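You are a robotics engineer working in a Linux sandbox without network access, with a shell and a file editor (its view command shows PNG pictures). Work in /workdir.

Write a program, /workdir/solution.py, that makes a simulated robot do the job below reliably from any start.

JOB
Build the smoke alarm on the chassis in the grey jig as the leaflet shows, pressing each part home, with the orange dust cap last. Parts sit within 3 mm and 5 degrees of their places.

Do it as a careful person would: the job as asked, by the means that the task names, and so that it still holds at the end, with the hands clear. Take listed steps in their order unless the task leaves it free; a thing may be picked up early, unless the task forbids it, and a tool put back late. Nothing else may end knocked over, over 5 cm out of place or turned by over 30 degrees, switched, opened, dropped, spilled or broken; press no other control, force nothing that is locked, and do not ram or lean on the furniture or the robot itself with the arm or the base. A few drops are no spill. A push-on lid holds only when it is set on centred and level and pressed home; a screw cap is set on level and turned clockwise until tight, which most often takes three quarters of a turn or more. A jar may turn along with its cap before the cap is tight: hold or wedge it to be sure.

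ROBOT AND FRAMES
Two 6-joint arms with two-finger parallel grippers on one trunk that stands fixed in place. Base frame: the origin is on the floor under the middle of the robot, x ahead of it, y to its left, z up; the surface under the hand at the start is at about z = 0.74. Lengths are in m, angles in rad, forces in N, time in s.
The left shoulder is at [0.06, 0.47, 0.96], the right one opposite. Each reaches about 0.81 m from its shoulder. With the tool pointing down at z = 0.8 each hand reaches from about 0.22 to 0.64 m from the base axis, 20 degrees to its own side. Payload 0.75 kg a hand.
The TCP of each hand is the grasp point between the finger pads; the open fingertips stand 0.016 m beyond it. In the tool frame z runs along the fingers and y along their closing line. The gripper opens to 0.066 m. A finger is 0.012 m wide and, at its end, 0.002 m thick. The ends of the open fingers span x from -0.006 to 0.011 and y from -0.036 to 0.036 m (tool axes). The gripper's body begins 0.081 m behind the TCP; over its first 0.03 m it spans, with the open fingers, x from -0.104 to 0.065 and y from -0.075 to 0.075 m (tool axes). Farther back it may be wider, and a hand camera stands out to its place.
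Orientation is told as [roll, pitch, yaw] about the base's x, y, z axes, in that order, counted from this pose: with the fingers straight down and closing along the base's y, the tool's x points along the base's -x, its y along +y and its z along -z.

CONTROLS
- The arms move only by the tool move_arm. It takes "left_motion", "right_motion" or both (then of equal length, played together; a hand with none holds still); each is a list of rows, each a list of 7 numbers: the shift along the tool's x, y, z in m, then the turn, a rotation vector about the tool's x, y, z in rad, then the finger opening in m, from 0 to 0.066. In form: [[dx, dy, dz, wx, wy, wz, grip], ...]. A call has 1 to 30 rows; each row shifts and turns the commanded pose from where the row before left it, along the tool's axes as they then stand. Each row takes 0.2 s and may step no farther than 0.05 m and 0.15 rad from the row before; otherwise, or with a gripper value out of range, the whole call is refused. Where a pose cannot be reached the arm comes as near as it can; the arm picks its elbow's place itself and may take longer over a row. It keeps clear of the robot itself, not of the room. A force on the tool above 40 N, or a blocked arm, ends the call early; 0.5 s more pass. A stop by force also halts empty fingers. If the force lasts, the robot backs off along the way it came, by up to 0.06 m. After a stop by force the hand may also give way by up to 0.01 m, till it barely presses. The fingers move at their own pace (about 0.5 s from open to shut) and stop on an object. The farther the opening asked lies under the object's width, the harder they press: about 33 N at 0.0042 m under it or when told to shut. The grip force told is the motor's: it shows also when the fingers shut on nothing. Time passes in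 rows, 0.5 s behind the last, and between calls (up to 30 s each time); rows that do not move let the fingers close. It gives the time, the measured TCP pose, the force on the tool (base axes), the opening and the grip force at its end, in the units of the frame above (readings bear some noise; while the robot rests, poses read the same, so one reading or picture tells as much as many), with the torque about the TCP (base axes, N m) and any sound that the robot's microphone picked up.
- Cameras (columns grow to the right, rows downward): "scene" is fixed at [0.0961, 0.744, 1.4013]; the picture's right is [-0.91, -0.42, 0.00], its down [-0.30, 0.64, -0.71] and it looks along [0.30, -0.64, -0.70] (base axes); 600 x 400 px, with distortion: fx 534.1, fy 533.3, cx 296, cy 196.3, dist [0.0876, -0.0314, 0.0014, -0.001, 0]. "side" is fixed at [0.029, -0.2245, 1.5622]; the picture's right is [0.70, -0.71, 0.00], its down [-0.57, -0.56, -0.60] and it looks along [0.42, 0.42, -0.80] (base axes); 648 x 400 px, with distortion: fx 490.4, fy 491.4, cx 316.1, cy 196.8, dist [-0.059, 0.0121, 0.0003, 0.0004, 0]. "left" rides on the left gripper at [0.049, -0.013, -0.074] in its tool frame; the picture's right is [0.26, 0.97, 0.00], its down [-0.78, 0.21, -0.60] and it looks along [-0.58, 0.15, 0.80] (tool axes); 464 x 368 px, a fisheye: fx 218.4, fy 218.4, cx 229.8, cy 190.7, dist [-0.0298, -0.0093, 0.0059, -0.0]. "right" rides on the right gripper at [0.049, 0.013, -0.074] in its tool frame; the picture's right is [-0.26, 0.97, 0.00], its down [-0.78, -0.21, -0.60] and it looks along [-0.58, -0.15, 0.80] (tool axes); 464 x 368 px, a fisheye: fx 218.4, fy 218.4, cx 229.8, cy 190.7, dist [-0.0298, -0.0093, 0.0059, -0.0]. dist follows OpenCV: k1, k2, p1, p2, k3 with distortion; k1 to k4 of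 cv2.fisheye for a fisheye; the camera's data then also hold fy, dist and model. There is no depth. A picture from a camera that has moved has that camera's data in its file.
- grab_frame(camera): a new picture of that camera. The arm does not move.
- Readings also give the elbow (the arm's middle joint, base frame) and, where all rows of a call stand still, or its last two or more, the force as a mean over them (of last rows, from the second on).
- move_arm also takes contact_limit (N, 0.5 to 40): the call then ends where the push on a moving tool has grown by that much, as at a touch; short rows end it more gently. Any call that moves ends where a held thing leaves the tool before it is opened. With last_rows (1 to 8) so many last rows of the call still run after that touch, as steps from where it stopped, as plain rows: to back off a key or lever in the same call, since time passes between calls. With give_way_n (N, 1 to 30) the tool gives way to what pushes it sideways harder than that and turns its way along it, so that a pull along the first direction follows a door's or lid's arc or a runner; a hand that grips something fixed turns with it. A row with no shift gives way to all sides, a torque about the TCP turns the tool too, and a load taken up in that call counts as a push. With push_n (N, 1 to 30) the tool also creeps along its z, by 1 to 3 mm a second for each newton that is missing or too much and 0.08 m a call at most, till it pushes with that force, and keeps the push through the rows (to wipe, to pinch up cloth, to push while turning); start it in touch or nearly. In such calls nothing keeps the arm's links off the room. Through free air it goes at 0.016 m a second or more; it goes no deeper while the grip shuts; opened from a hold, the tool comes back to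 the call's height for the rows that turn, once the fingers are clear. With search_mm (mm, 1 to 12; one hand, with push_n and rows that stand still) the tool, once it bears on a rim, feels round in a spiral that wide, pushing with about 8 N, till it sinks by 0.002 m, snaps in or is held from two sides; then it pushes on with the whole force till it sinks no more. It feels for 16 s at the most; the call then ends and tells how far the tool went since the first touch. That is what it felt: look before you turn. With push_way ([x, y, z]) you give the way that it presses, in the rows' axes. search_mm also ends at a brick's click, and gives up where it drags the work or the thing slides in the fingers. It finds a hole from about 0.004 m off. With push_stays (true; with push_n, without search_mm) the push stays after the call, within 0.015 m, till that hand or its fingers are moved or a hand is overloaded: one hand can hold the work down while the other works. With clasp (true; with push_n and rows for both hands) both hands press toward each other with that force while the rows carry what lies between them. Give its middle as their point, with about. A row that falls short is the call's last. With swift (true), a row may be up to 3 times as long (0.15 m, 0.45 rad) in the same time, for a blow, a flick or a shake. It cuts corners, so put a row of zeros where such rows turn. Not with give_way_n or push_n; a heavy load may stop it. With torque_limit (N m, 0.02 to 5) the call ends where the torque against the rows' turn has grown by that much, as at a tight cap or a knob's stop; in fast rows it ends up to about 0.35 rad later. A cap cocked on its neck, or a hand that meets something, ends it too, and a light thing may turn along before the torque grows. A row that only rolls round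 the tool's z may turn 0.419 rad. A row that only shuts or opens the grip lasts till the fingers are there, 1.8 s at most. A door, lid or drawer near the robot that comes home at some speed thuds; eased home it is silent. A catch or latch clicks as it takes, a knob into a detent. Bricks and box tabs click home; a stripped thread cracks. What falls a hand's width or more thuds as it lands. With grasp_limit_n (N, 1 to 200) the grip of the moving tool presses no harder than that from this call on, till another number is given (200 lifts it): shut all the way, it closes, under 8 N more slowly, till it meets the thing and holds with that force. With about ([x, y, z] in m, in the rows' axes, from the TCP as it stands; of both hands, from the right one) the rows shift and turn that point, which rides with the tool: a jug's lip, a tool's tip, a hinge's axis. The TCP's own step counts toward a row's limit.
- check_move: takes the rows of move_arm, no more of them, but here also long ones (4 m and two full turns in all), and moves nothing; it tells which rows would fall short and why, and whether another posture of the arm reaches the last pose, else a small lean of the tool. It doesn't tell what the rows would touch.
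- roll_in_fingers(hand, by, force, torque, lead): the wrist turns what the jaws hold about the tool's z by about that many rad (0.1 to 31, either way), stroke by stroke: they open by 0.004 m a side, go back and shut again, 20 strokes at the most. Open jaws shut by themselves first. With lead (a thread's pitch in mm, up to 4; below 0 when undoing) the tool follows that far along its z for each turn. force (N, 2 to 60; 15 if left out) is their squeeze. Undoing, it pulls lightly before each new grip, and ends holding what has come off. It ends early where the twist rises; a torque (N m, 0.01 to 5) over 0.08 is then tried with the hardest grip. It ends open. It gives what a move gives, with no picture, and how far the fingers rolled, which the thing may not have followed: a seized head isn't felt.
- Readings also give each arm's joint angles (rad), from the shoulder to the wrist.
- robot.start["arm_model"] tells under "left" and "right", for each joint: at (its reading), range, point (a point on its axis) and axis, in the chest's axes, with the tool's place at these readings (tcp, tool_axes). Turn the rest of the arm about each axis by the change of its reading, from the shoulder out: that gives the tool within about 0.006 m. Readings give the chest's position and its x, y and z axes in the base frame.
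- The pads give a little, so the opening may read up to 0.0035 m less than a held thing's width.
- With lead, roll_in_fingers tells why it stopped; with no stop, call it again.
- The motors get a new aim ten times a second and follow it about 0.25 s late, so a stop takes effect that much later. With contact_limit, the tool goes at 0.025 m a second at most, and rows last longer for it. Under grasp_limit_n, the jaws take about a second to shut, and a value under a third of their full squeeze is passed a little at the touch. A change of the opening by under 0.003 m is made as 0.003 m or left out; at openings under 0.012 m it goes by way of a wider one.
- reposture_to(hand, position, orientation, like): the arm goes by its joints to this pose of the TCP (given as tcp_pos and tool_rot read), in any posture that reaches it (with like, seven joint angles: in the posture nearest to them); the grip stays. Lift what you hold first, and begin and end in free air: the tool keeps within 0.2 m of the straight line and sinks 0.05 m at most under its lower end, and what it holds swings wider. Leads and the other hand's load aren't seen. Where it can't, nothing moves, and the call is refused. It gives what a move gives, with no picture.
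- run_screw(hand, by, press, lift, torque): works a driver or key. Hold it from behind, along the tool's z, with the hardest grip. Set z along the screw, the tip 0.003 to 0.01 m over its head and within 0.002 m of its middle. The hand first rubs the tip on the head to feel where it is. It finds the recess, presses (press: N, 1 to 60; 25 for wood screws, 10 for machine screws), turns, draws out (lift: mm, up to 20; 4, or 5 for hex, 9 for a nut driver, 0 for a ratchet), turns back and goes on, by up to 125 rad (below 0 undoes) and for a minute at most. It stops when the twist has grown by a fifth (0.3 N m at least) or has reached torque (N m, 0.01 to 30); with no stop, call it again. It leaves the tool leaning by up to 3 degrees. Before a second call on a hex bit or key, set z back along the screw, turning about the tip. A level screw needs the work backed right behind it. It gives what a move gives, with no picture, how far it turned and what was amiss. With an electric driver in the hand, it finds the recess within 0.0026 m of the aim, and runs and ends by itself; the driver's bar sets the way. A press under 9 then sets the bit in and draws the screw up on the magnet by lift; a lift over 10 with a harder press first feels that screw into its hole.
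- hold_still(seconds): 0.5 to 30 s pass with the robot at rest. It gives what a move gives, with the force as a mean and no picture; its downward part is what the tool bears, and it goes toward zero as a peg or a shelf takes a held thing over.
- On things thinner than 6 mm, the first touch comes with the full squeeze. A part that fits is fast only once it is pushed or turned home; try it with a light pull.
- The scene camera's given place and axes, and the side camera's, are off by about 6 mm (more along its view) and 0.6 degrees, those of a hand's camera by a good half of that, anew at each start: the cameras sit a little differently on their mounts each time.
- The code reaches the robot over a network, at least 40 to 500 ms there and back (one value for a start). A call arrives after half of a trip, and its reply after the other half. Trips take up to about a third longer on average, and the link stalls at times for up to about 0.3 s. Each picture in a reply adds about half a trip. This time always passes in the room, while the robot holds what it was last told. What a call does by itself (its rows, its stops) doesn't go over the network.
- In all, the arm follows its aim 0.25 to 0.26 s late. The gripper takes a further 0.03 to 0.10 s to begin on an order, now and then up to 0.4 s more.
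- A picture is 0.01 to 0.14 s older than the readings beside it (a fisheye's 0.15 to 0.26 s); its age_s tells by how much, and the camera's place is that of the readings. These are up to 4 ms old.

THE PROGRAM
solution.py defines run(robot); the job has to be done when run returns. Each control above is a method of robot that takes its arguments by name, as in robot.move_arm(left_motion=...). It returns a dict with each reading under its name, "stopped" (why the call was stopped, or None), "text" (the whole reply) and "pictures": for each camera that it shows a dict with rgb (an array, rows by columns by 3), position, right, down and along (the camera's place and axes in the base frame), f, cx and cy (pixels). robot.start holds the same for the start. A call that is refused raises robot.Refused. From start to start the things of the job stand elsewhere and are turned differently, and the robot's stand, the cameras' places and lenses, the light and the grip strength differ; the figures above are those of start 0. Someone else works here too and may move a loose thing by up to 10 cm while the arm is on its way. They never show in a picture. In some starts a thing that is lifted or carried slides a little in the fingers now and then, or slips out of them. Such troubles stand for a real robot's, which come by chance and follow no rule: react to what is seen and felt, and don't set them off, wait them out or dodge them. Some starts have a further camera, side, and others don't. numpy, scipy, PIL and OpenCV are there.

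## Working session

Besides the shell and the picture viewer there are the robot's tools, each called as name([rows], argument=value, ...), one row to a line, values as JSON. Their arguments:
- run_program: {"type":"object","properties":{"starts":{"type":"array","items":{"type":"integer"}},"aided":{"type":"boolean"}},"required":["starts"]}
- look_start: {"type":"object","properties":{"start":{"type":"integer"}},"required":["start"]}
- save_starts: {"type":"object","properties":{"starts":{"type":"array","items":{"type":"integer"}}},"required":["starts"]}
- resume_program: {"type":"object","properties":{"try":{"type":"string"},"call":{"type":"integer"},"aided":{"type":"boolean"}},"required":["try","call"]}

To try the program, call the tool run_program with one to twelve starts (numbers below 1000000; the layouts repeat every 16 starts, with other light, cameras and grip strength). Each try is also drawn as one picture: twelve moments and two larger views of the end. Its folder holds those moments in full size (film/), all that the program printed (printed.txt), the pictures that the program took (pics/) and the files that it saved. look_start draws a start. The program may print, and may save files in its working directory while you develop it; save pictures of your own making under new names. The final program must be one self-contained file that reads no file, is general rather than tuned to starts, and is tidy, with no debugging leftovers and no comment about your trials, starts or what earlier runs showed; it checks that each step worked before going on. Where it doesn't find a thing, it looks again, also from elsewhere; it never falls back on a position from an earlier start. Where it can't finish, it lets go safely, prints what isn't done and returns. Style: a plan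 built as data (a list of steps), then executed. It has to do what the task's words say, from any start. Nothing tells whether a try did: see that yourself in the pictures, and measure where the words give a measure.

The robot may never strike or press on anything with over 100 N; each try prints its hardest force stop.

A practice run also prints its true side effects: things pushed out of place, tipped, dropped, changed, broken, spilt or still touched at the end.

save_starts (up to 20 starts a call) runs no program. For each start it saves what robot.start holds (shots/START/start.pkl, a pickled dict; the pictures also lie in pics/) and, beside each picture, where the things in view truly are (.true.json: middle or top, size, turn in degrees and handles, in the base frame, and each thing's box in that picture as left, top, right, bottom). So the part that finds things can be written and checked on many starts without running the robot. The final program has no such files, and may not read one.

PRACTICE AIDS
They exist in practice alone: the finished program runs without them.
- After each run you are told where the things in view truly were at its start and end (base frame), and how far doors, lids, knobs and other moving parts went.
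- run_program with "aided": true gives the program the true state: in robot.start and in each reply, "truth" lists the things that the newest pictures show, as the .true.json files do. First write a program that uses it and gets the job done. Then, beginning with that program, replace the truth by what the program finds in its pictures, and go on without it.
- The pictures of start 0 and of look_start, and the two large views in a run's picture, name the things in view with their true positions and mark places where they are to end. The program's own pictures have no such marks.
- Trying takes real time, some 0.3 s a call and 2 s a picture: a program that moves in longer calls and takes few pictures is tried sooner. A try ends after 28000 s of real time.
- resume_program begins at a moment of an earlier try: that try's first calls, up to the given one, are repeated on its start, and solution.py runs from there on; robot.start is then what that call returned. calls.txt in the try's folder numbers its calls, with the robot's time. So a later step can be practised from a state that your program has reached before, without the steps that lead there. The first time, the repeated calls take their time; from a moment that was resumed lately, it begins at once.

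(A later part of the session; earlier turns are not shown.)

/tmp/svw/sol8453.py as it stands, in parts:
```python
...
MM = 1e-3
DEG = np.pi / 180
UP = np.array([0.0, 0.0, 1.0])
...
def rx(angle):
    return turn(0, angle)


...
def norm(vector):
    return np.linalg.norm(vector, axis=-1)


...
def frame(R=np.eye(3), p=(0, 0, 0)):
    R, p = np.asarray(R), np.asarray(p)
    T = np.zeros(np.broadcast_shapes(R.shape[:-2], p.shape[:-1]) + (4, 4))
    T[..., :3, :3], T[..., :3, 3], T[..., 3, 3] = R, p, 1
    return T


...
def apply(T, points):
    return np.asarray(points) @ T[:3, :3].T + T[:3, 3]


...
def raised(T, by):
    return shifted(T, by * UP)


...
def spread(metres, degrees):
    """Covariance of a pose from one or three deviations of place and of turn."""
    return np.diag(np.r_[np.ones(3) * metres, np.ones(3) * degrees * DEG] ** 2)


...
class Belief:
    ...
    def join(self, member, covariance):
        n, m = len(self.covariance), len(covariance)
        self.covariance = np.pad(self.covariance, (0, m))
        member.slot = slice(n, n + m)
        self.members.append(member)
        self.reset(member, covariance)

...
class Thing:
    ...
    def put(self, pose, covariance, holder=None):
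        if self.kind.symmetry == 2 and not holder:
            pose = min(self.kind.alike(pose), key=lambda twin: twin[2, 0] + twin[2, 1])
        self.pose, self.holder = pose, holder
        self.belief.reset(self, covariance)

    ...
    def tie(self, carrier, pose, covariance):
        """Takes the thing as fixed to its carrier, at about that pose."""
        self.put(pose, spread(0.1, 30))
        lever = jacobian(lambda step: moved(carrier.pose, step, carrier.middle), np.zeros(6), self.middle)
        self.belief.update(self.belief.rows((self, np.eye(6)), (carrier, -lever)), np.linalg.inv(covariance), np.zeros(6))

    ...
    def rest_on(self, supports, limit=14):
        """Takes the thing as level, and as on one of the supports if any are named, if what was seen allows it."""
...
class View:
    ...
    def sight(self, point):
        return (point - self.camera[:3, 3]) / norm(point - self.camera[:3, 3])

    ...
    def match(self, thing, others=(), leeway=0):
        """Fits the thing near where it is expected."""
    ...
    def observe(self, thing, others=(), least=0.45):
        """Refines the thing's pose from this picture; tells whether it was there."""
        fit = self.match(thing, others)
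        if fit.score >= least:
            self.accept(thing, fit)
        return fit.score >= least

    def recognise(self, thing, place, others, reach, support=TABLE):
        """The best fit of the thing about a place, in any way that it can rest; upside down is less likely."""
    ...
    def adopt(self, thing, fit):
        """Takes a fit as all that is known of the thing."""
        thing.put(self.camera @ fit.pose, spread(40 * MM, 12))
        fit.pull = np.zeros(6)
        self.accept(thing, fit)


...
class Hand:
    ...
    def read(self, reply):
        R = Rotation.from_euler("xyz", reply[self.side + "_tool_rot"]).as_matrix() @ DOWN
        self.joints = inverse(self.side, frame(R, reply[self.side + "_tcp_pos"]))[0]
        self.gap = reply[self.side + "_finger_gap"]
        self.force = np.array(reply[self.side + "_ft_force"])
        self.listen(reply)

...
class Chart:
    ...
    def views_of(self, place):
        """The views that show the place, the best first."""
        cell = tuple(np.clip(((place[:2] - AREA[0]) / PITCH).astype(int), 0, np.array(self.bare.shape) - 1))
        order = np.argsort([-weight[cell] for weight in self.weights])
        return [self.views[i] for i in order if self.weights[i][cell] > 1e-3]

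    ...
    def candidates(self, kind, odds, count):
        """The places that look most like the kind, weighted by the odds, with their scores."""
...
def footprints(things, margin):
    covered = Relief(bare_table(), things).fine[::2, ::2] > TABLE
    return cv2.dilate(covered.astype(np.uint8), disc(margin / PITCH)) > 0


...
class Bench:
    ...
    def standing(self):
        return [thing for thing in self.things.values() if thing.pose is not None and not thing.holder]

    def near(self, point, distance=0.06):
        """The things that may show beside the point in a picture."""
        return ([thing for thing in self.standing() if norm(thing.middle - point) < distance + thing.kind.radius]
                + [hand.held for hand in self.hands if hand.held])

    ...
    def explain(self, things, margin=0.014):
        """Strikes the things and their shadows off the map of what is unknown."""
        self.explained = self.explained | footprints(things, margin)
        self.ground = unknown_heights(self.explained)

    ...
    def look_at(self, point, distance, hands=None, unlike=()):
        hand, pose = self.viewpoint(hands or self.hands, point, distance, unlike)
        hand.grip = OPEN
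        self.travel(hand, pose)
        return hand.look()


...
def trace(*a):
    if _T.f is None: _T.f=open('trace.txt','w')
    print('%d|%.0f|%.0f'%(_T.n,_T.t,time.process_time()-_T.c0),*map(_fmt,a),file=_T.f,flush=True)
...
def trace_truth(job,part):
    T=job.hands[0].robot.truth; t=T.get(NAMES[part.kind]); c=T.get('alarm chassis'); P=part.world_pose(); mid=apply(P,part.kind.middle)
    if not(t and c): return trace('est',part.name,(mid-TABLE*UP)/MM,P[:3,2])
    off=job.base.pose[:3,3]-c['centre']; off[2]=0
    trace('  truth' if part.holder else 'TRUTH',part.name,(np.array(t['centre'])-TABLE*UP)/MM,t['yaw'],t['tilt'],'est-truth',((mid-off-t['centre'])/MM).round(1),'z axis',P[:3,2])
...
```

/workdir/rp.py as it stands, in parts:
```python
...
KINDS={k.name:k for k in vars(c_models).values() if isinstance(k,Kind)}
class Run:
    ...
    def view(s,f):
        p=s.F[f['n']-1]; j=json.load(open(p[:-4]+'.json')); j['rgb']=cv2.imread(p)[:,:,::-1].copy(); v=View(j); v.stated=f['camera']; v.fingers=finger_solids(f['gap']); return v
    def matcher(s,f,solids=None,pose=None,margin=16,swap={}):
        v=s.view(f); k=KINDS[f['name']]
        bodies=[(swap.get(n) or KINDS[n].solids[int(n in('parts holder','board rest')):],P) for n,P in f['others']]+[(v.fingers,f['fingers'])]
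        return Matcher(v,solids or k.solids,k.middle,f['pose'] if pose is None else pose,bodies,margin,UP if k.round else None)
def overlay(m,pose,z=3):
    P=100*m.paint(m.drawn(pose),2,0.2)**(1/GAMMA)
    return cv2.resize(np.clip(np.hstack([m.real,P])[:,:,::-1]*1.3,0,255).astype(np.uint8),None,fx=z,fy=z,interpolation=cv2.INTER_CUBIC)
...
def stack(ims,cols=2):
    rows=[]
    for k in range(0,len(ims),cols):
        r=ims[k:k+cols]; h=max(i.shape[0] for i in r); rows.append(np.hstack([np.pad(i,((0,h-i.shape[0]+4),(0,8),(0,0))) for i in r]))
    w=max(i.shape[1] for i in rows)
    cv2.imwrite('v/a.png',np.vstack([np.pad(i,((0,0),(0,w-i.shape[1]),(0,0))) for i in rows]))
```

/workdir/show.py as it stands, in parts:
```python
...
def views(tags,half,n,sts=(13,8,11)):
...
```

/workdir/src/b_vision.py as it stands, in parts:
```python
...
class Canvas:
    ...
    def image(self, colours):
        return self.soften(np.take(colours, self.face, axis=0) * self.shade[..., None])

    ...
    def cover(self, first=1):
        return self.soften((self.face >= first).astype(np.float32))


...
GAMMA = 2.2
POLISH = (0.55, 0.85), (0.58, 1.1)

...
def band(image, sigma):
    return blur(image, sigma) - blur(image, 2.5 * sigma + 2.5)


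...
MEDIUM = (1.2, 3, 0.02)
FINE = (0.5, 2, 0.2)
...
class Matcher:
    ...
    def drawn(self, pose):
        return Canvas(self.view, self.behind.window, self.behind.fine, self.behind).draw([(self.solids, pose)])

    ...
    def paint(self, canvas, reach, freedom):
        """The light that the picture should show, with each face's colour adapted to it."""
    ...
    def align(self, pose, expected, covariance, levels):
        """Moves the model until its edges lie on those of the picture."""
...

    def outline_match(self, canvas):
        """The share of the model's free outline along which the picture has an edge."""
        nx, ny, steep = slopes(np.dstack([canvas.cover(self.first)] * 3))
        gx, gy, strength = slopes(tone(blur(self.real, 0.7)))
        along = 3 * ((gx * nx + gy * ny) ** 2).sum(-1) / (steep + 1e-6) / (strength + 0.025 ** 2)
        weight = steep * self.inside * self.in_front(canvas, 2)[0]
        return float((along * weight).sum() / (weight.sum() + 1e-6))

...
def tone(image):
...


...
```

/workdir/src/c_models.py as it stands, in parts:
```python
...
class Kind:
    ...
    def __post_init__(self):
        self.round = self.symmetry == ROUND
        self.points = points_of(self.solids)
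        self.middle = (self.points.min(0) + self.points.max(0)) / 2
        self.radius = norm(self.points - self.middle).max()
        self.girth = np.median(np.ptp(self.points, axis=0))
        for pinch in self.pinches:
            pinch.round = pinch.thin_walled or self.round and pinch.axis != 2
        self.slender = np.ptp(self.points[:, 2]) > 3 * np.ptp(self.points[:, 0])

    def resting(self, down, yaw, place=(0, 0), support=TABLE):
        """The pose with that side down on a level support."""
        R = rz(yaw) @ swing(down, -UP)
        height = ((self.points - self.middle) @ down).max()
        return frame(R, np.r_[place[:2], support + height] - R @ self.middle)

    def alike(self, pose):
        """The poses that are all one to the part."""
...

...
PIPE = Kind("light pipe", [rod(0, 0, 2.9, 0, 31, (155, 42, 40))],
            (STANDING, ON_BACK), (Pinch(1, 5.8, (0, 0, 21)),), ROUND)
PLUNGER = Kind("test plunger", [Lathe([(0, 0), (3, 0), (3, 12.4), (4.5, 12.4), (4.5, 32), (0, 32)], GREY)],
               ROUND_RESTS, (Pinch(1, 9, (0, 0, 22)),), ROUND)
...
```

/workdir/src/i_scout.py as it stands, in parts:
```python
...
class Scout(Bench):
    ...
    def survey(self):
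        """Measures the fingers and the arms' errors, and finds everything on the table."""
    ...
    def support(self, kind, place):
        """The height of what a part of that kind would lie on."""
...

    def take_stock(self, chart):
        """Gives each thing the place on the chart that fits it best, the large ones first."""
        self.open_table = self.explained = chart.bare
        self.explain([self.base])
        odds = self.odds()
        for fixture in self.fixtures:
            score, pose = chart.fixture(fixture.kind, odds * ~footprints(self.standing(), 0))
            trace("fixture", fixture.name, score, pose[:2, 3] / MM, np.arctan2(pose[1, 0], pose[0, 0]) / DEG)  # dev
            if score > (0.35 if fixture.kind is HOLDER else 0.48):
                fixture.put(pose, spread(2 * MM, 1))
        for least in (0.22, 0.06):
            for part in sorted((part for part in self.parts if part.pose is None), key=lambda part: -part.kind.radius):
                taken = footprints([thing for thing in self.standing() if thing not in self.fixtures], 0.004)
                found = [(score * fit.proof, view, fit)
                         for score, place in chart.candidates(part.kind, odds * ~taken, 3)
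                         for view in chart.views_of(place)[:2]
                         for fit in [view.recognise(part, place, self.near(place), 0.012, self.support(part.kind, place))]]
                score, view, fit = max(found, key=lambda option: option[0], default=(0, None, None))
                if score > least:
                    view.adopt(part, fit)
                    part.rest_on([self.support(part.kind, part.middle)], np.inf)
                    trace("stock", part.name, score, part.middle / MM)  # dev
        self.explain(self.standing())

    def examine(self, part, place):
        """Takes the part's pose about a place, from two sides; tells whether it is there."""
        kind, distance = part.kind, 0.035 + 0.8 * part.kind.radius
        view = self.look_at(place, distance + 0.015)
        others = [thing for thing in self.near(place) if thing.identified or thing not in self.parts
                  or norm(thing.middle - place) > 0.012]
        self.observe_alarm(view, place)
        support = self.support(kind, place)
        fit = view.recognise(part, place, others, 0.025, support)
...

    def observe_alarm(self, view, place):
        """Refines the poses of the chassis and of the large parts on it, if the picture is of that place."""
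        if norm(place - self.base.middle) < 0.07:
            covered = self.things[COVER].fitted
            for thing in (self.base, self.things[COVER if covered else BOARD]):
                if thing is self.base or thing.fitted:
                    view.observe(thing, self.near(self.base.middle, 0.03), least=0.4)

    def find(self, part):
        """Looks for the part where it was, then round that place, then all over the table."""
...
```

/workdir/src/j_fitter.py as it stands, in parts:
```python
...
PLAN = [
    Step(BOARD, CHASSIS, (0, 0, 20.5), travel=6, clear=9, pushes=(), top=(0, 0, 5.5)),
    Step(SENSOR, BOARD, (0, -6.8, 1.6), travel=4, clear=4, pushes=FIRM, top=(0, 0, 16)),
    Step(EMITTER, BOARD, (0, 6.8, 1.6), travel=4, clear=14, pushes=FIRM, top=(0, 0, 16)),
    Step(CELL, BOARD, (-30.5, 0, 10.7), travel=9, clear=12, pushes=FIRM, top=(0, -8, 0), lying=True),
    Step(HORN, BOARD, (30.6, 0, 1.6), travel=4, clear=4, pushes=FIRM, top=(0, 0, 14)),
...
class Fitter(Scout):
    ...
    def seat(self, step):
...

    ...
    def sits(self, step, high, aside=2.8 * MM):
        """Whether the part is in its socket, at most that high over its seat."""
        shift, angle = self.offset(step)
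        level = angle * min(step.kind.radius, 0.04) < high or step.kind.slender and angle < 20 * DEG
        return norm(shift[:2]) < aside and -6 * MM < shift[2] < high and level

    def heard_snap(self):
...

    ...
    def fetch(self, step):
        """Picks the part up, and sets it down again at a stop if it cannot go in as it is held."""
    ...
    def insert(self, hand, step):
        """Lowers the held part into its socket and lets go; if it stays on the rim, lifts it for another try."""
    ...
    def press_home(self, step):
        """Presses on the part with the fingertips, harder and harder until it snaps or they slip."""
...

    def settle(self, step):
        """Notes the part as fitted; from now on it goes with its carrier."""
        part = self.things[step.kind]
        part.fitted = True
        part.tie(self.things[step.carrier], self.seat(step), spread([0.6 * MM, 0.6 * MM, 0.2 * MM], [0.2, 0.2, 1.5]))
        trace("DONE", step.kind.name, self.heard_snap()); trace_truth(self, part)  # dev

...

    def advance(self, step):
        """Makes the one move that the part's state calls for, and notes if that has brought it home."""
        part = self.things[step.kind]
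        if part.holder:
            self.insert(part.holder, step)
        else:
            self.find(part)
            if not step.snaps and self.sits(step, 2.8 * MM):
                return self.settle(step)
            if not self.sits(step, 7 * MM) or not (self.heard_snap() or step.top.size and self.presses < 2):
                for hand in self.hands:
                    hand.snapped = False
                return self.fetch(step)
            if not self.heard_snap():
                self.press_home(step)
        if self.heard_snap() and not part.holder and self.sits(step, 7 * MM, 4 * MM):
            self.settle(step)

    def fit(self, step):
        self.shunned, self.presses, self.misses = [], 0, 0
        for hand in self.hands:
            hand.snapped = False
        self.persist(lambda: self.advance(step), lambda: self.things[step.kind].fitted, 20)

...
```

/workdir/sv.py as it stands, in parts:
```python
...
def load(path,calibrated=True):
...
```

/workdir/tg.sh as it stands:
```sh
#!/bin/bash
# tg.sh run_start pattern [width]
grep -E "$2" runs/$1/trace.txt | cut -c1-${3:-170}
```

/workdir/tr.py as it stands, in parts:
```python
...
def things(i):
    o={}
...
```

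View /workdir/v/a.png

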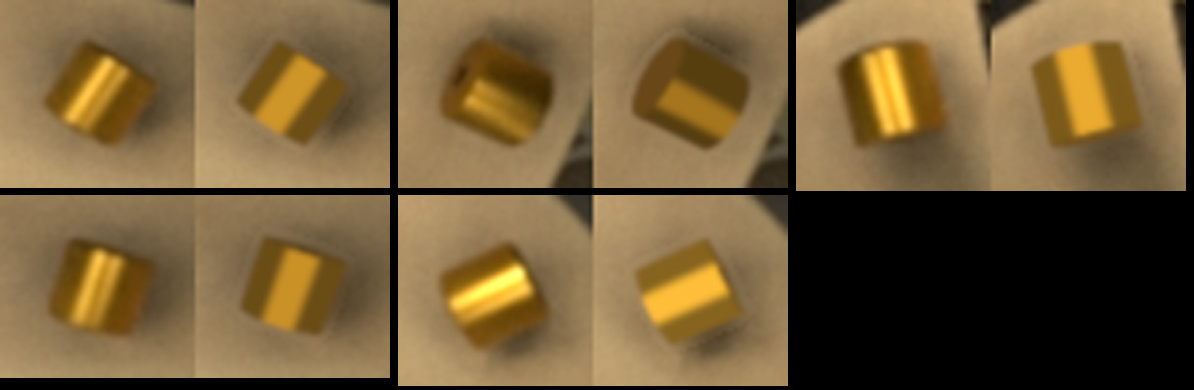

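```bash
cd /workdir && python - <<'E'
def sub(f,a,b,n=1):
    s=open(f).read(); assert s.count(a)>=1,(f,a); open(f,'w').write(s.replace(a,b) if n==0 else s.replace(a,b,n))
B='src/b_vision.py'
sub(B,"POLISH = (0.55, 0.85), (0.58, 1.1)","POLISH = (0.65, 0.85), (0.58, 1.07)")
sub(B,'''    def outline_match(self''','''    def compare(self, pose, rival):
        """How strongly the picture speaks for the pose against its rival, and how strongly it could at best."""
        canvases = self.drawn(pose), self.drawn(rival)
        self.paint(canvases[0], 2, 0.002)
        a, b, seen = (band(tone(image), 0.8) - band(tone(image), 3) for image in [
            *(c.image(self.adapted) + self.ground * (1 - c.cover())[..., None] for c in canvases), self.real])
        return np.array([2 * ((seen - (a + b) / 2) * (a - b)).sum(), ((a - b) ** 2).sum()])

    def outline_match(self''')
sub('src/c_models.py','''    def resting(self''','''    def upended(self, pose):
        """The pose with the part turned end for end."""
        return pose @ frame(rx(np.pi), 2 * self.middle * UP)

    def resting(self''')
E
cat > t49.py <<'E'
from rp import *
for run in sys.argv[1:]:
    R=Run(run); o={}
    for f in R.fits:
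        if f['name'] in('horn','yellow sensor','blue emitter') and not f['held'] and f['edges']>.6 and f['colour']>.6:
            k=KINDS[f['name']]; m=R.matcher(f,margin=12)
            if not m.visible: continue
            e,w=m.compare(f['pose'],k.upended(f['pose'])); W=f['camera']@f['pose']
            o.setdefault(f['name'],[]).append('%d%s:%.1f/%.0f'%(f['n'],'xyz'[abs(W[2,:3]).argmax()],e/(w+1e-6),w))
    for k,v in o.items(): print(run,k[:4],' '.join(v[:22]))
E
python t49.py 022_start24 022_start21 021_start17 021_start19 021_start27 021_start31
```

```text
022_start24 yell 60x:0.1/11 61x:2.3/0 62x:1.3/0 63x:7.2/0 70y:0.8/33 71y:0.8/30 72y:0.9/27 73y:0.9/28 77y:0.7/35 78y:0.7/35 79y:0.7/41 80y:0.7/42 81y:0.8/43 85z:4.4/0 86z:0.7/15 87z:0.7/18 88z:0.8/17 89z:0.9/17 111z:6.9/0 112y:0.8/30 113y:0.8/29 114y:0.9/31
022_start24 blue 129y:0.6/20 130y:0.7/24 131y:0.7/24 132y:0.8/23 136y:0.7/22 137y:0.6/23 138y:0.7/27 139y:0.8/28 140y:0.7/32 144z:4.2/0 145z:0.7/4 146z:3.6/0 147z:4.1/0 148z:2.7/0
022_start24 horn 200y:-0.1/3 210z:-0.5/9 212z:0.8/11 213z:0.7/9 215z:0.8/12 216z:0.6/9 218z:0.8/11 219z:0.3/9 221z:0.8/11 222z:0.7/9 224z:0.8/11 225z:0.5/9 227z:0.7/12 228z:0.6/9 235z:0.8/9 239z:0.8/12 241z:0.7/12 247z:-0.7/10 250y:0.5/1 254z:0.7/9 255z:0.9/9 256z:0.9/9
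022_start21 yell 55y:0.6/38 56y:0.6/43 57y:0.7/40 58y:0.9/33 62y:0.6/41 63y:0.7/34 64y:0.8/48 65y:0.8/52 66y:0.8/54 70z:0.5/1 71z:0.3/1 72z:2.6/0 73z:2.5/0 74z:2.6/0
022_start21 blue 100y:0.5/22 101y:0.5/28 102y:0.6/26 103y:0.7/26 107y:0.6/26 108y:0.6/24 109y:0.6/32 110y:0.7/34 111y:0.7/36 115z:0.7/1 116z:0.5/11 117z:0.6/8 118z:0.8/12 119z:1.2/14
022_start21 horn 183z:0.9/13 184z:0.8/14 185z:0.7/16 186z:0.8/15
021_start17 horn 109z:0.4/7 110z:0.8/9 111z:1.0/9 112z:1.3/10
021_start19 horn 64z:0.0/7 65z:0.3/9 66z:0.3/8 67z:0.2/8 71z:0.7/10 72z:0.5/9 73z:0.5/14 74z:0.4/16 75z:0.4/15
021_start27 blue 55y:0.7/21 56y:0.8/22 57y:0.8/21 58y:1.0/19 62y:0.7/19 63y:0.8/17 64y:0.8/23 65y:0.8/24 66y:0.8/28 70y:0.8/22 71y:0.6/17 72y:0.8/24 73y:0.8/25 74y:0.8/26 78z:0.5/0 79z:0.7/5 80z:3.3/0 81z:3.0/0 82z:3.8/1
021_start27 yell 107y:0.9/29 108y:0.9/32 109y:0.9/35 110y:0.9/41 114z:1.2/0 115z:1.0/2 116z:1.0/8 117z:0.9/14 118z:1.1/18
```

```bash
cd /workdir && for r in 022_start20 022_start21 022_start24 021_start20 021_start31 021_start19; do echo $r; grep -E "(TRUTH|DONE) (light pipe|test plunger)|plan (light|test)|DEPTH" runs/$r/trace.txt | awk '/plan (light|test)/{on=1} on' | sed 's/^\([0-9]*\)|[0-9]*|[0-9]*/\1/; s/z axis.*//' | cut -c1-90 | head -14; done
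```

```text
022_start20
27 plan light pipe right cost 0.18 0.06 via False
51 DEPTH [-0.76 -0.73 2.64] False
53 TRUTH light pipe [487 -79 32] 106 0 est-truth [-1.2 -1 0.4] 
53 DONE light pipe False
53 TRUTH light pipe [487 -79 32] 106 0 est-truth [-1 -0.1 0.3] 
55 TRUTH test plunger [395 201 16] -142 0 est-truth [1.6 0.3 -0] 
55 plan test plunger left cost 3.72 1.02 via False
82 DEPTH [0.94 -1.01 -0.7] False
84 TRUTH test plunger [486 -41 33] 83 0 est-truth [0 2.6 -2.1] 
84 DONE test plunger False
84 TRUTH test plunger [486 -41 33] 83 0 est-truth [0.5 1 -0.2] 
123 DEPTH [0.24 0.04 -0.26] False
151 DEPTH [0.89 0.68 -0.67] True
022_start21
268 plan light pipe left cost 1.86 0.63 via False
300 DEPTH [-1.72 -0.3 1.34] False
302 TRUTH light pipe [436 70 32] 105 0 est-truth [1.2 1.9 -4.4] 
302 DONE light pipe False
302 TRUTH light pipe [436 70 32] 105 0 est-truth [0 0.6 0] 
304 TRUTH test plunger [391 -68 22] -103 0 est-truth [0.8 -0.9 -0.1] 
304 plan test plunger left cost 1.32 0.8 via False
336 DEPTH [-0.39 -0.57 1.27] False
338 TRUTH test plunger [436 109 33] -88 0 est-truth [0.3 0.5 -9.8] 
338 plan test plunger left cost 0.29 0.29 via False
351 TRUTH test plunger [411 193 16] 77 0 est-truth [1 -0.4 -0.1] 
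351 plan test plunger left cost 0 0 via False
378 DEPTH [-0.62 0.31 -5.8] False
380 TRUTH test plunger [436 110 33] 47 0 est-truth [-0.1 -1 -10.5] 
022_start24
339 plan light pipe right cost 0.19 0.06 via False
352 TRUTH light pipe [331 -17 15] 113 0 est-truth [-0.3 -0.9 0.5] 
352 plan light pipe right cost 0.18 0.06 via False
365 TRUTH light pipe [329 -19 15] 89 0 est-truth [-0.2 -0.9 0.5] 
365 plan light pipe right cost 0.18 0.06 via False
394 DEPTH [0.74 0.62 -8.39] False
396 TRUTH light pipe [486 -80 32] 66 0 est-truth [-0.6 1 -1.1] 
396 DONE light pipe False
396 TRUTH light pipe [486 -80 32] 66 0 est-truth [0.2 0.7 0.6] 
398 TRUTH test plunger [397 -93 16] -58 0 est-truth [0.1 -0.4 -0.1] 
398 plan test plunger right cost 0.74 0.25 via False
429 DEPTH [2.1 1.74 2.6] False
433 TRUTH test plunger [485 -41 33] -58 0 est-truth [0 4.5 5.2] 
433 plan test plunger right cost 0.75 0.25 via False
021_start20
27 plan light pipe right cost 0.18 0.06 via False
50 DEPTH [0.06 -0.13 1.48] False
52 TRUTH light pipe [486 -79 32] 106 0 est-truth [-0.1 1.8 0.2] 
52 plan light pipe right cost 0.21 0.1 via False
75 DEPTH [1.2 0.73 0.86] False
77 TRUTH light pipe [487 -79 32] 160 0 est-truth [-1.3 0.6 0.1] 
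77 DONE light pipe False
77 TRUTH light pipe [487 -79 32] 160 0 est-truth [-0.9 -0.1 0.5] 
79 TRUTH test plunger [395 201 16] -142 0 est-truth [2.3 0.4 -0.1] 
79 plan test plunger left cost 3.7 1.01 via False
100 DEPTH [0.19 -0.96 -0.22] False
102 TRUTH test plunger [486 -41 33] 68 0 est-truth [0.1 3.5 -0.9] 
102 plan test plunger right cost 0.78 0.29 via False
124 DEPTH [-0.51 0.53 -1.97] False
021_start31
27 plan test plunger left cost 0 0 via False
50 DEPTH [0.47 -0.49 -1.52] False
52 TRUTH test plunger [436 110 33] 51 0 est-truth [-0.4 -0.8 -2.7] 
52 DONE test plunger False
52 TRUTH test plunger [436 110 33] 51 0 est-truth [0.2 -0.4 -0.1] 
54 TRUTH light pipe [406 -105 21] 89 0 est-truth [-0.4 -0.8 3.1] 
54 plan light pipe left cost 1.67 1.18 via False
75 DEPTH [1.3 -1.02 6.45] False
98 DEPTH [1.26 -1.09 7.95] False
116 DEPTH [0.54 -1.26 6.2] False
133 DEPTH [0.7 -0.68 8.65] False
148 DEPTH [0.94 -1.05 9.96] False
172 DEPTH [1.41 -2.37 3.48] False
174 TRUTH light pipe [436 70 32] 95 0 est-truth [0.2 -2.7 0.4] 
021_start19
```

```bash
cd /workdir && cat > t50.py <<'E'
from rp import *
ims=[]
for run,k,ns in (('022_start20',PIPE,(52,53)),('022_start20',PLUNGER,(83,84)),('022_start21',PIPE,(301,302)),('022_start21',PLUNGER,(337,338,379,380)),('022_start24',PIPE,(395,396)),('022_start24',PLUNGER,(430,431,432,433)),('021_start20',PLUNGER,(101,102)),('021_start31',PIPE,(173,174))):
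    R=Run(run); step=[s for s in PLAN if s.kind is k][0]
    for n in ns:
        F=[f for f in R.fits if f['n']==n and f['name']=='chassis']
        if not F: continue
        f=dict(F[0]); v=R.view(f); B=f['pose']; seat=B@step.seat
        f['others']=[o for o in f['others'] if o[0]!=k.name]+[('chassis',B)]; f['name']=k.name; o=[]
        W=f['camera']; mid=apply(W@seat,k.middle); s=v.sight(mid)
        for h in (0,step.travel/2,step.travel):
            P=seat@frame(p=h*UP); m=R.matcher(f,pose=P,margin=16)
            cov=np.kron(np.eye(2),W[:3,:3].T); cov=cov@spread([1*MM,1*MM,2*MM],3)@cov.T
            fit=m.align(P,P,cov,[MEDIUM,FINE])
            d=apply(W@fit.pose,k.middle)-mid; d-=s*(d[:2]@s[:2])/(s[:2]@s[:2])
            o.append('%.2f/%.2f/%.2f %.1f %.1f'%(fit.edges,fit.colour,fit.outline,norm(d[:2])/MM,d[2]/MM))
            if h==0: im=overlay(m,fit.pose,1); ims.append(cv2.resize(im,None,fx=290/im.shape[1],fy=290/im.shape[1],interpolation=cv2.INTER_CUBIC))
        print(run[-7:],k.name[-4:],n,'%.0f'%(np.arccos(-s[2])/DEG),*o,sep=' | ')
stack(ims,5)
E
python t50.py
```

```text
start20 | pipe | 52 | 17 | 0.97/0.97/0.82 0.0 -0.9 | 0.97/0.96/0.84 0.0 0.4 | 0.89/0.49/0.49 0.1 12.4
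start20 | pipe | 53 | 36 | 0.94/0.99/0.85 0.1 -0.2 | 0.91/0.95/0.77 0.1 3.0 | 0.69/0.76/0.71 0.1 10.0
start20 | nger | 83 | 13 | 0.96/0.94/0.89 0.0 -2.0 | 0.95/0.94/0.88 0.0 -1.0 | 0.95/0.94/0.86 0.0 -0.1
start20 | nger | 84 | 50 | 0.93/0.99/0.78 0.3 -1.5 | 0.78/0.93/0.66 0.3 5.2 | 0.54/0.81/0.59 0.3 10.8
start21 | pipe | 301 | 19 | 0.86/0.91/0.82 0.3 -1.0 | 0.84/0.86/0.84 0.4 1.3 | 0.48/0.45/0.60 0.3 12.8
start21 | pipe | 302 | 28 | 0.93/0.91/0.84 0.4 -0.3 | 0.94/0.88/0.79 0.4 1.9 | 0.70/0.49/0.61 0.3 10.3
start21 | nger | 337 | 12 | 0.91/0.84/0.84 0.2 -3.9 | 0.91/0.84/0.81 0.1 -1.2 | 0.88/0.85/0.68 0.0 2.2
start21 | nger | 338 | 27 | 0.92/0.96/0.71 0.6 -2.6 | 0.71/0.43/0.38 0.4 9.2 | 0.68/0.39/0.37 0.3 11.3
start21 | nger | 379 | 12 | 0.89/0.70/0.78 0.2 -3.0 | 0.84/0.67/0.73 0.1 -0.9 | 0.66/0.52/0.53 0.1 4.2
start21 | nger | 380 | 30 | 0.77/0.92/0.58 0.7 -1.4 | 0.85/0.86/0.40 0.4 5.3 | 0.87/0.77/0.49 0.2 9.0
start24 | pipe | 395 | 20 | 0.93/0.94/0.84 0.1 -1.3 | 0.93/0.93/0.85 0.1 -0.1 | 0.74/0.52/0.66 0.0 11.0
start24 | pipe | 396 | 33 | 0.95/0.98/0.85 0.2 -0.2 | 0.92/0.91/0.77 0.1 5.1 | 0.66/0.65/0.70 0.1 12.2
start24 | nger | 430 | 25 | 0.84/0.76/0.72 1.0 -1.3 | 0.81/0.74/0.55 2.1 3.1 | 0.69/0.51/0.56 0.3 12.4
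start24 | nger | 431 | 6 | 0.93/0.74/0.88 0.2 2.9 | 0.92/0.77/0.86 0.3 4.0 | 0.91/0.77/0.81 0.4 4.6
start24 | nger | 432 | 4 | 0.93/0.84/0.80 0.5 0.7 | 0.93/0.84/0.81 0.5 1.5 | 0.93/0.83/0.81 0.5 2.9
start24 | nger | 433 | 35 | 0.75/0.75/0.69 0.3 -2.4 | 0.69/0.67/0.66 0.0 1.0 | 0.81/0.39/0.58 0.3 7.7
start20 | nger | 101 | 13 | 0.95/0.94/0.88 0.2 -2.0 | 0.95/0.95/0.87 0.2 -0.8 | 0.70/0.73/0.49 0.1 5.7
start20 | nger | 102 | 51 | 0.93/0.99/0.80 0.1 -0.9 | 0.79/0.95/0.67 0.2 4.4 | 0.41/0.80/0.61 0.2 13.5
start31 | pipe | 173 | 19 | 0.97/0.96/0.75 0.0 -1.6 | 0.97/0.95/0.77 0.1 -0.2 | 0.86/0.79/0.60 0.3 10.5
start31 | pipe | 174 | 22 | 0.94/0.94/0.80 0.0 -0.9 | 0.90/0.90/0.74 0.0 1.8 | 0.83/0.76/0.65 0.1 9.6
```

View /workdir/v/a.png

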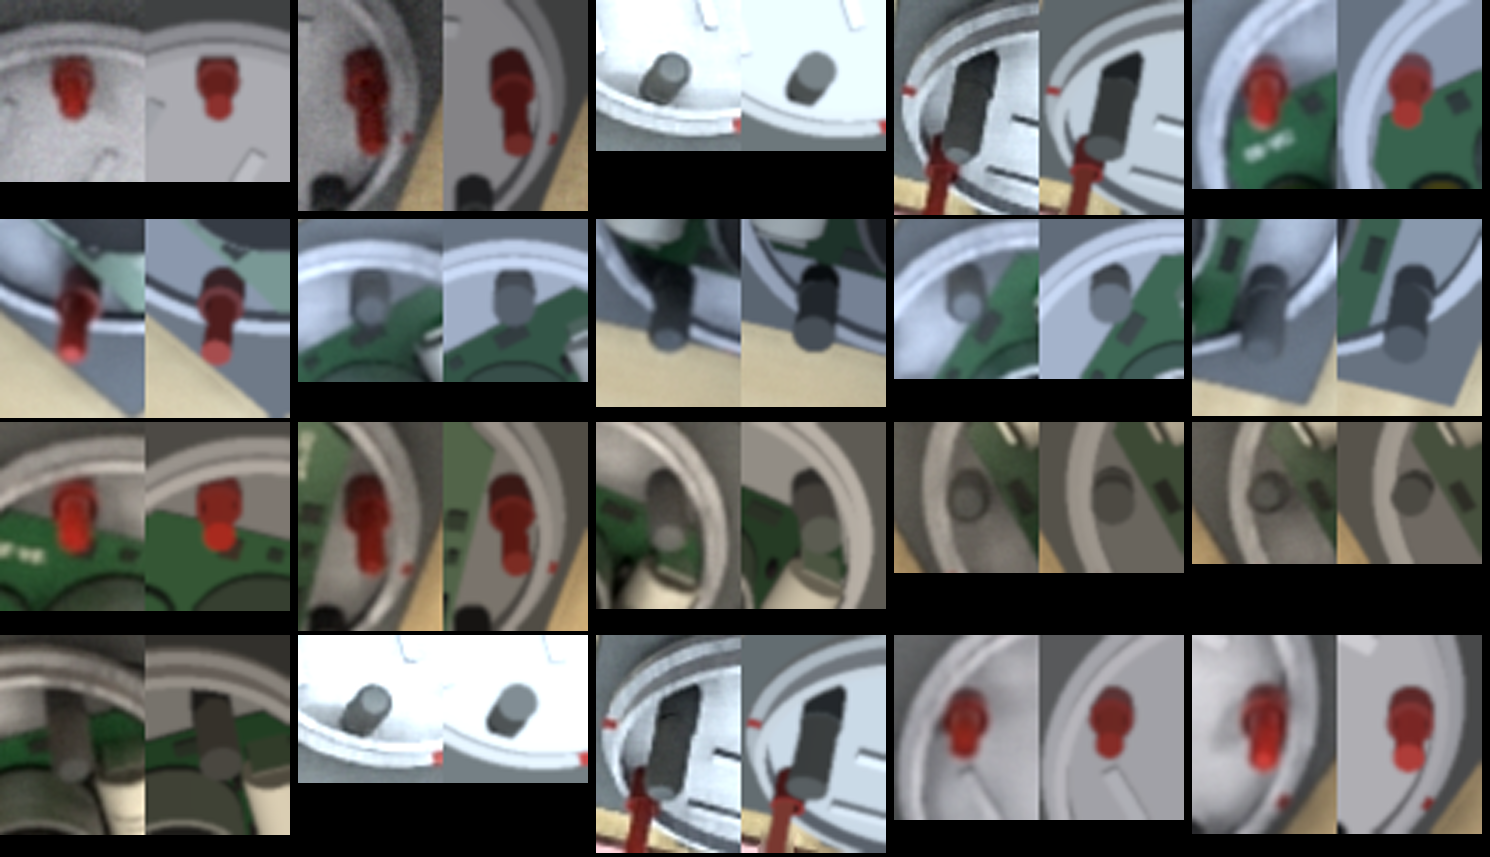

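```bash
cd /workdir && python - <<'E'
def sub(f,a,b,n=1):
    s=open(f).read(); assert s.count(a)>=1,(f,a); open(f,'w').write(s.replace(a,b) if n==0 else s.replace(a,b,n))
F='src/j_fitter.py'; S='src/i_scout.py'
sub(F,'''    def settle(self, step):''','''    def stands_deep(self, step):
        """Whether a slender part stands on the bottom of its socket rather than on the rim, by views from the side."""
        part, lines, votes = self.things[step.kind], [-UP], 0
        pose, middle = part.pose, apply(self.seat(step), step.kind.middle)
        while abs(votes) < 2 and len(lines) < 4:
            view = self.look_at(middle, 0.05, unlike=lines)
            lines.append(view.sight(middle))
            self.observe_alarm(view, middle)
            proofs = []
            for height in 0, step.travel:
                part.tie(self.base, raised(self.seat(step), height), spread([0.4 * MM, 0.4 * MM, 0.8 * MM], 1.5))
                proofs.append(view.match(part, self.near(self.base.middle, 0.03)).proof)
            votes += 1 if proofs[0] > max(proofs[1], 0.3) else -1
            trace("DEEP?", proofs, np.arccos(-lines[-1][2]) / DEG); trace_truth(self, part)  # dev
        part.put(pose, spread(2 * MM, 4))
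        return votes > 0

    def settle(self, step):''')
sub(F,'''        else:
            self.find(part)
            if not step.snaps and self.sits(step, 2.8 * MM):
                return self.settle(step)
''','''        else:
            self.find(part) if not step.kind.slender else None
''')
s=open(F).read()
a=s.index("    def advance(self"); b=s.index("    def fit(self")
s=s[:a]+'''    def advance(self, step):
        """Makes the one move that the part's state calls for, and notes if that has brought it home."""
        part = self.things[step.kind]
        if part.holder:
            self.insert(part.holder, step)
        elif step.kind.slender:
            if not self.at_socket(step):
                self.find(part)
            if self.at_socket(step) and self.stands_deep(step):
                return self.settle(step)
            self.find_again(part) if False else None
        if self.heard_snap() and not part.holder and self.sits(step, 7 * MM, 4 * MM):
            self.settle(step)

'''+s[b:]
open(F,'w').write(s)
E
echo
```

```text
(no output)
```

```bash
cd /workdir && python - <<'E'
def sub(f,a,b,n=1):
    s=open(f).read(); assert s.count(a)>=1,(f,a); open(f,'w').write(s.replace(a,b) if n==0 else s.replace(a,b,n))
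F='src/j_fitter.py'; S='src/i_scout.py'
s=open(F).read()
a=s.index("    def advance(self"); b=s.index("    def fit(self")
s=s[:a]+'''    def advance(self, step):
        """Makes the one move that the part's state calls for, and notes if that has brought it home."""
        part = self.things[step.kind]
        if part.holder:
            self.insert(part.holder, step)
        elif step.kind.slender and part.pose is not None and self.sits(step, 8 * MM, 5 * MM) and self.stands_deep(step):
            return self.settle(step)
        else:
            self.find(part)
            if not step.snaps and self.sits(step, 2.8 * MM):
                return self.settle(step)
            if not self.sits(step, 7 * MM) or not (self.heard_snap() or step.top.size and self.presses < 2):
                for hand in self.hands:
                    hand.snapped = False
                return self.fetch(step)
            if not self.heard_snap():
                self.press_home(step)
        if self.heard_snap() and not part.holder and self.sits(step, 7 * MM, 4 * MM):
            self.settle(step)

'''+s[b:]
open(F,'w').write(s)
sub(F,"and -6 * MM < shift[2] < high and level","and -max(step.travel, 6 * MM) < shift[2] < high and level")
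s=open(S).read()
a=s.index("        for least in (0.22, 0.06):"); b=s.index("    def examine(self")
s=s[:a]+'''        for least in (0.22, 0.06):
            unplaced = sorted((part for part in self.parts if part.pose is None), key=lambda part: -part.kind.radius)
            for _, group in itertools.groupby(unplaced, lambda part: part.kind.small or part):
                self.place(list(group), chart, odds, least)
        self.explain(self.standing())

    def place(self, parts, chart, odds, least):
        """Shares out the likely places among parts of one size, the best match first."""
        odds = odds * ~footprints([thing for thing in self.standing() if thing not in self.fixtures], 0.004)
        found = [(score * fit.proof, part, view, fit, place) for part in parts
                 for score, place in chart.candidates(part.kind, odds, 3 + (len(parts) > 1))
                 for view in chart.views_of(place)[:2]
                 for fit in [view.recognise(part, place, self.near(place), 0.012, self.support(part.kind, place))]]
        for score, part, view, fit, place in sorted(found, key=lambda option: -option[0]):
            taken = any(rival.pose is not None and norm((rival.middle - place)[:2]) < 0.016 for rival in parts)
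            if score > least and part.pose is None and not taken:
                view.adopt(part, fit)
                part.rest_on([self.support(part.kind, part.middle)], np.inf)
                trace("stock", part.name, score, part.middle / MM)  # dev

'''+s[b:]
open(S,'w').write(s)
sub(S,"""        view.adopt(part, fit)
        view = self.look_at(part.middle, distance, [view.hand], [view.sight(part.middle)])
        self.observe_alarm(view, part.middle)
        if not view.observe(part, others):
            return False
""","""        view.adopt(part, fit)
        second = self.look_at(part.middle, distance, [view.hand], [view.sight(part.middle)])
        self.observe_alarm(second, part.middle)
        if not second.observe(part, others):
            return False
        if kind.small:
            self.tell_ends(part, [view, second], others)
""")
sub(S,'''    def observe_alarm(self''','''    def tell_ends(self, part, views, others):
        """Makes sure which end of a small part is which, with more views if it lies so that they look alike."""
        lying, votes = abs(part.pose[2, 2]) < 0.5, np.zeros(2)
        for count in range(4):
            if count == len(views):
                if votes[1] > 6 or not lying:
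                    break
                views.append(self.look_at(part.middle, 0.04, unlike=[view.sight(part.middle) for view in views]))
            fit = views[count].match(part, others)
            if fit.score > 0.4:
                votes += views[count].matcher(part, fit.pose, others, 12).compare(fit.pose, part.kind.upended(fit.pose))
        trace("ENDS", part.name, lying, votes, len(views))  # dev
        if votes[0] < (0 if lying else -0.25 * votes[1] - 1):
            part.put(part.kind.upended(part.pose), spread(2 * MM, 3))

    def observe_alarm(self''')
sub('src/c_models.py',"""        self.slender =""","""        self.small = self.radius < 0.012
        self.slender =""")
E
cat t20.sh; time bash t20.sh 021 2>&1 | cut -c1-220
```

```text
python t20.py 0 $1 > o1.txt & python t20.py 1 $1 > o2.txt; wait; cat o1.txt o2.txt
start17 edge 205 hold 1/0 rest 1/-180 boar 9 sens 2 emit 0 cell 1 horn 3 cham 1 scre 1 pipe 1 plun 3 cove 3 cap 2 54s
start20 edge 259 hold 1/-1 rest 7/-180 boar 10 sens 0 emit 1 cell 1 horn 2 cham 5 scre 2 pipe 3 plun 18 cove 5 cap 4 58s
start29 edge 261 hold 2/0 rest 1/-180 boar 2 sens 1 emit 2 cell 1 horn 1 cham 3 scre 1 pipe 1 plun 294 cove 1 cap 2 54s
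start20 edge 259 hold 1/-1 rest 5/-179 boar 10 sens 1 emit 1 cell 1 horn 2 cham 5 scre 1 pipe 2 plun 3 cove 5 cap 4 56s
start24 edge 255 hold 2/0 rest 2/-179 boar 6 sens 81 emit 4 cell 4 horn 80 cham 3 scre 3 pipe 3 plun 16 cove 4 cap 2 46s
start19 edge 259 hold 4/1 rest 1/-179 boar 2 sens 3 emit 3 cell 6 horn 2 cham 3 scre 3 pipe 3 plun 4 cove 2 cap 1 52s
start27 edge 203 hold 3/0 rest 2/-180 boar 1 sens 1 emit 2 cell 2 horn 1 cham 3 scre 4 pipe 1 plun 1 cove 1 cap 1 50s
start31 edge 209 hold 2/0 rest 5/-180 boar 2 sens 1 emit 1 cell 2 horn 2 cham 1 scre 1 pipe 1 plun 4 cove 1 cap 2 54s
start21 edge 205 hold 3/0 rest NONE boar 15 sens 4 emit 1 cell 1 horn 3 cham 4 scre 3 pipe 2 plun 3 cove 4 cap 3 50s
start29 edge 261 hold 2/0 rest 1/-180 boar 2 sens 1 emit 2 cell 1 horn 1 cham 3 scre 1 pipe 1 plun 294 cove 2 cap 2 44s
real	4m28.014s
user	8m26.044s
sys	0m2.835s
```

```bash
cd /workdir && cat t20.py sv.py | cut -c1-220; python - <<'E'
import pickle
for r in ('022_start24','022_start29'):
    D=pickle.load(open(f'/workdir/runs/{r}/survey.pkl','rb'))
    print(r,{k:[round(x*1000) for x in t['centre']] for k,t in D['truth'].items()})
E
./tg.sh 022_start24 'stock' 100; ./tg.sh 022_start29 'stock' 100
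```

```text
"take_stock + plans offline"
from sv import *
import time,tr
for path in [p for p in ALL if p>=sys.argv[2]][int(sys.argv[1])::2]:
    job,views,ex,D=load(path); t0=time.time(); job.base.put(D['base'],spread(.0003,.1)); TT=tr.things(int(path.split('start')[1])%16); TT.update(D['truth'])
    job.take_stock(Chart(views)); off=D['base'][:3,3]-TT['alarm chassis']['centre']; off[2]=0; o=[]
    for k,th in job.things.items():
        if k is CHASSIS: continue
        t=TT[NAMES[k]]
        o.append(k.name.split()[-1][:4]+(' NONE' if th.pose is None else ' %.0f'%(norm(th.middle-off-t['centre'])/MM)+('/%.0f'%((np.arctan2(th.pose[1,0],th.pose[0,0])/DEG-t['yaw']+180)%360-180) if k in(HOLDER,REST) else 
    print(path[4:],'edge %.0f'%(GRID[...,0][job.odds()>0].min()*1e3),*o,'%.0fs'%(time.time()-t0),flush=True)
"offline survey loader"
import sys,pickle,importlib,os
os.makedirs('/tmp/svw',exist_ok=True)
import subprocess
def module():
    import glob,types
    src='\n'.join(''.join(l for l in open(f) if not(l.startswith('from ') and l.rstrip().endswith('# dev'))) for f in sorted(glob.glob('/workdir/src/?_*.py')))+'\n'+open('/workdir/dev.py').read()+'\n'+open('/workdir/x0.p
    n='sol%d'%os.getpid(); open(f'/tmp/svw/{n}.py','w').write(src); sys.path.insert(0,'/tmp/svw'); sol=importlib.import_module(n); sol._T.save=False; sol._T.f=open('/tmp/svw/trace.txt','w'); return sol
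S=module(); globals().update({k:v for k,v in vars(S).items() if not k.startswith('__')})
class Rob:
    def __init__(s,st): s.start=st
def load(path,calibrated=True):
    D=pickle.load(open(f'/workdir/runs/{path}/survey.pkl','rb')); job=Fitter(Rob(D['start'])); H={h.side:h for h in job.hands}
    for k,(e,m,f) in D['hands'].items():
        H[k].errors=e.copy()*calibrated; H[k].errors[PLAY]=0; H[k].mount=m; H[k].fingers.pose=f
        if calibrated:
            n=len(ARM_DOUBT); i=0 if k=='left' else n+6
            job.belief.covariance[H[k].slot,H[k].slot]=D['cov'][i:i+n,i:i+n]
    def view(p):
        v=View(dict(D['start']['pictures'][p['side']],rgb=p['rgb']),H[p['side']]); v.joints,v.fingers,v.stated,v.n=p['joints'],finger_solids(p['gap']),p['stated'],0; return v
    return job,[view(p) for p in D['views']],[view(p) for p in D['extra']],D
ALL=sorted(d for d in os.listdir('/workdir/runs') if os.path.exists(f'/workdir/runs/{d}/survey.pkl'))
022_start24 {'insect screen': [632, -163, 749], 'test plunger': [397, -93, 756], 'red light pipe': [422, -230, 761], 'small circuit board': [307, -42, 747], 'blue light emitter': [387, -35, 744], 'yellow light sensor': [299, -206, 744], 'lithium cell': [380, -313, 748], 'brass horn': [326, -136, 748], 'smoke chamber': [414, 22, 753], 'alarm cover': [577, 119, 764], 'orange dust cap': [395, 96, 750], 'pink parts holder': [455, -202, 747], 'pink board rest': [325, 70, 747], 'alarm chassis': [520, -60, 758], 'red tape gun': [474, 312, 769], 'main circuit board': [465, -615, 769], 'brown shipping carton right bottom flap': [338, 540, 745], 'brown shipping carton back bottom flap': [334, 575, 752], 'brown shipping carton right wall': [440, 540, 745], 'brown shipping carton back wall': [440, 575, 752], 'brown shipping carton back top flap':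 [546, 575, 752], 'brown shipping carton right top flap': [542, 540, 745], 'alarm leaflet': [779, -60, 873], 'dark board rest': [465, -615, 747]}
022_start29 {'insect screen': [411, 15, 755], 'test plunger': [436, 225, 756], 'red light pipe': [410, -46, 761], 'small circuit board': [342, 131, 747], 'blue light emitter': [419, 302, 744], 'yellow light sensor': [419, 124, 744], 'lithium cell': [281, -40, 748], 'brass horn': [434, -104, 747], 'smoke chamber': [603, -74, 753], 'alarm cover': [528, 314, 764], 'orange dust cap': [364, 375, 750], 'pink parts holder': [440, -15, 747], 'alarm chassis': [520, 140, 758], 'pink board rest': [325, 270, 747], 'red tape gun': [473, 512, 769], 'alarm leaflet': [766, 194, 873], 'brown shipping carton right bottom flap': [337, 740, 745], 'main circuit board': [465, -415, 769], 'dark board rest': [465, -415, 747], 'standby battery': [575, -370, 771], 'power supply': [605, -490, 763]}
25|119|31 stock cover 0.54 [574.28 124.41 764.58]
25|119|38 stock circuit board 0.67 [309.85 -42.72 747.34]
25|119|43 stock dust cap 0.73 [397.33 98.86 750.41]
25|119|46 stock smoke chamber 0.62 [412.8 25.08 752.85]
25|119|49 stock insect screen 0.58 [634.31 -161.76 749.5]
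25|119|51 stock cell 0.64 [382.71 -312.37 748]
25|119|53 stock test plunger 0.74 [398.84 -99.13 744.5]
25|119|54 stock light pipe 0.5 [425.19 -228.51 761.5]
25|119|57 stock yellow sensor 0.69 [329.21 -126.33 748]
25|119|61 stock blue emitter 0.67 [385.63 -32.47 744.1]
25|119|62 stock horn 0.47 [328.62 -136.87 748]
25|127|34 stock cover 0.73 [531.38 313.99 764.57]
25|127|38 stock circuit board 0.6 [345.17 130.96 747.36]
25|127|41 stock dust cap 0.65 [365.5 375.15 750.41]
25|127|43 stock smoke chamber 0.56 [608.39 -71.87 752.86]
25|127|45 stock insect screen 0.37 [414.13 16.73 755.5]
25|127|48 stock cell 0.64 [284.61 -38.24 748]
25|127|50 stock test plunger 0.32 [540.33 475.65 756]
25|127|52 stock light pipe 0.63 [412.79 -44.64 761.5]
25|127|55 stock yellow sensor 0.76 [421.42 125.08 744.1]
25|127|58 stock blue emitter 0.82 [420.99 301.71 744.1]
25|127|60 stock horn 0.72 [438.67 -102.17 747]
```

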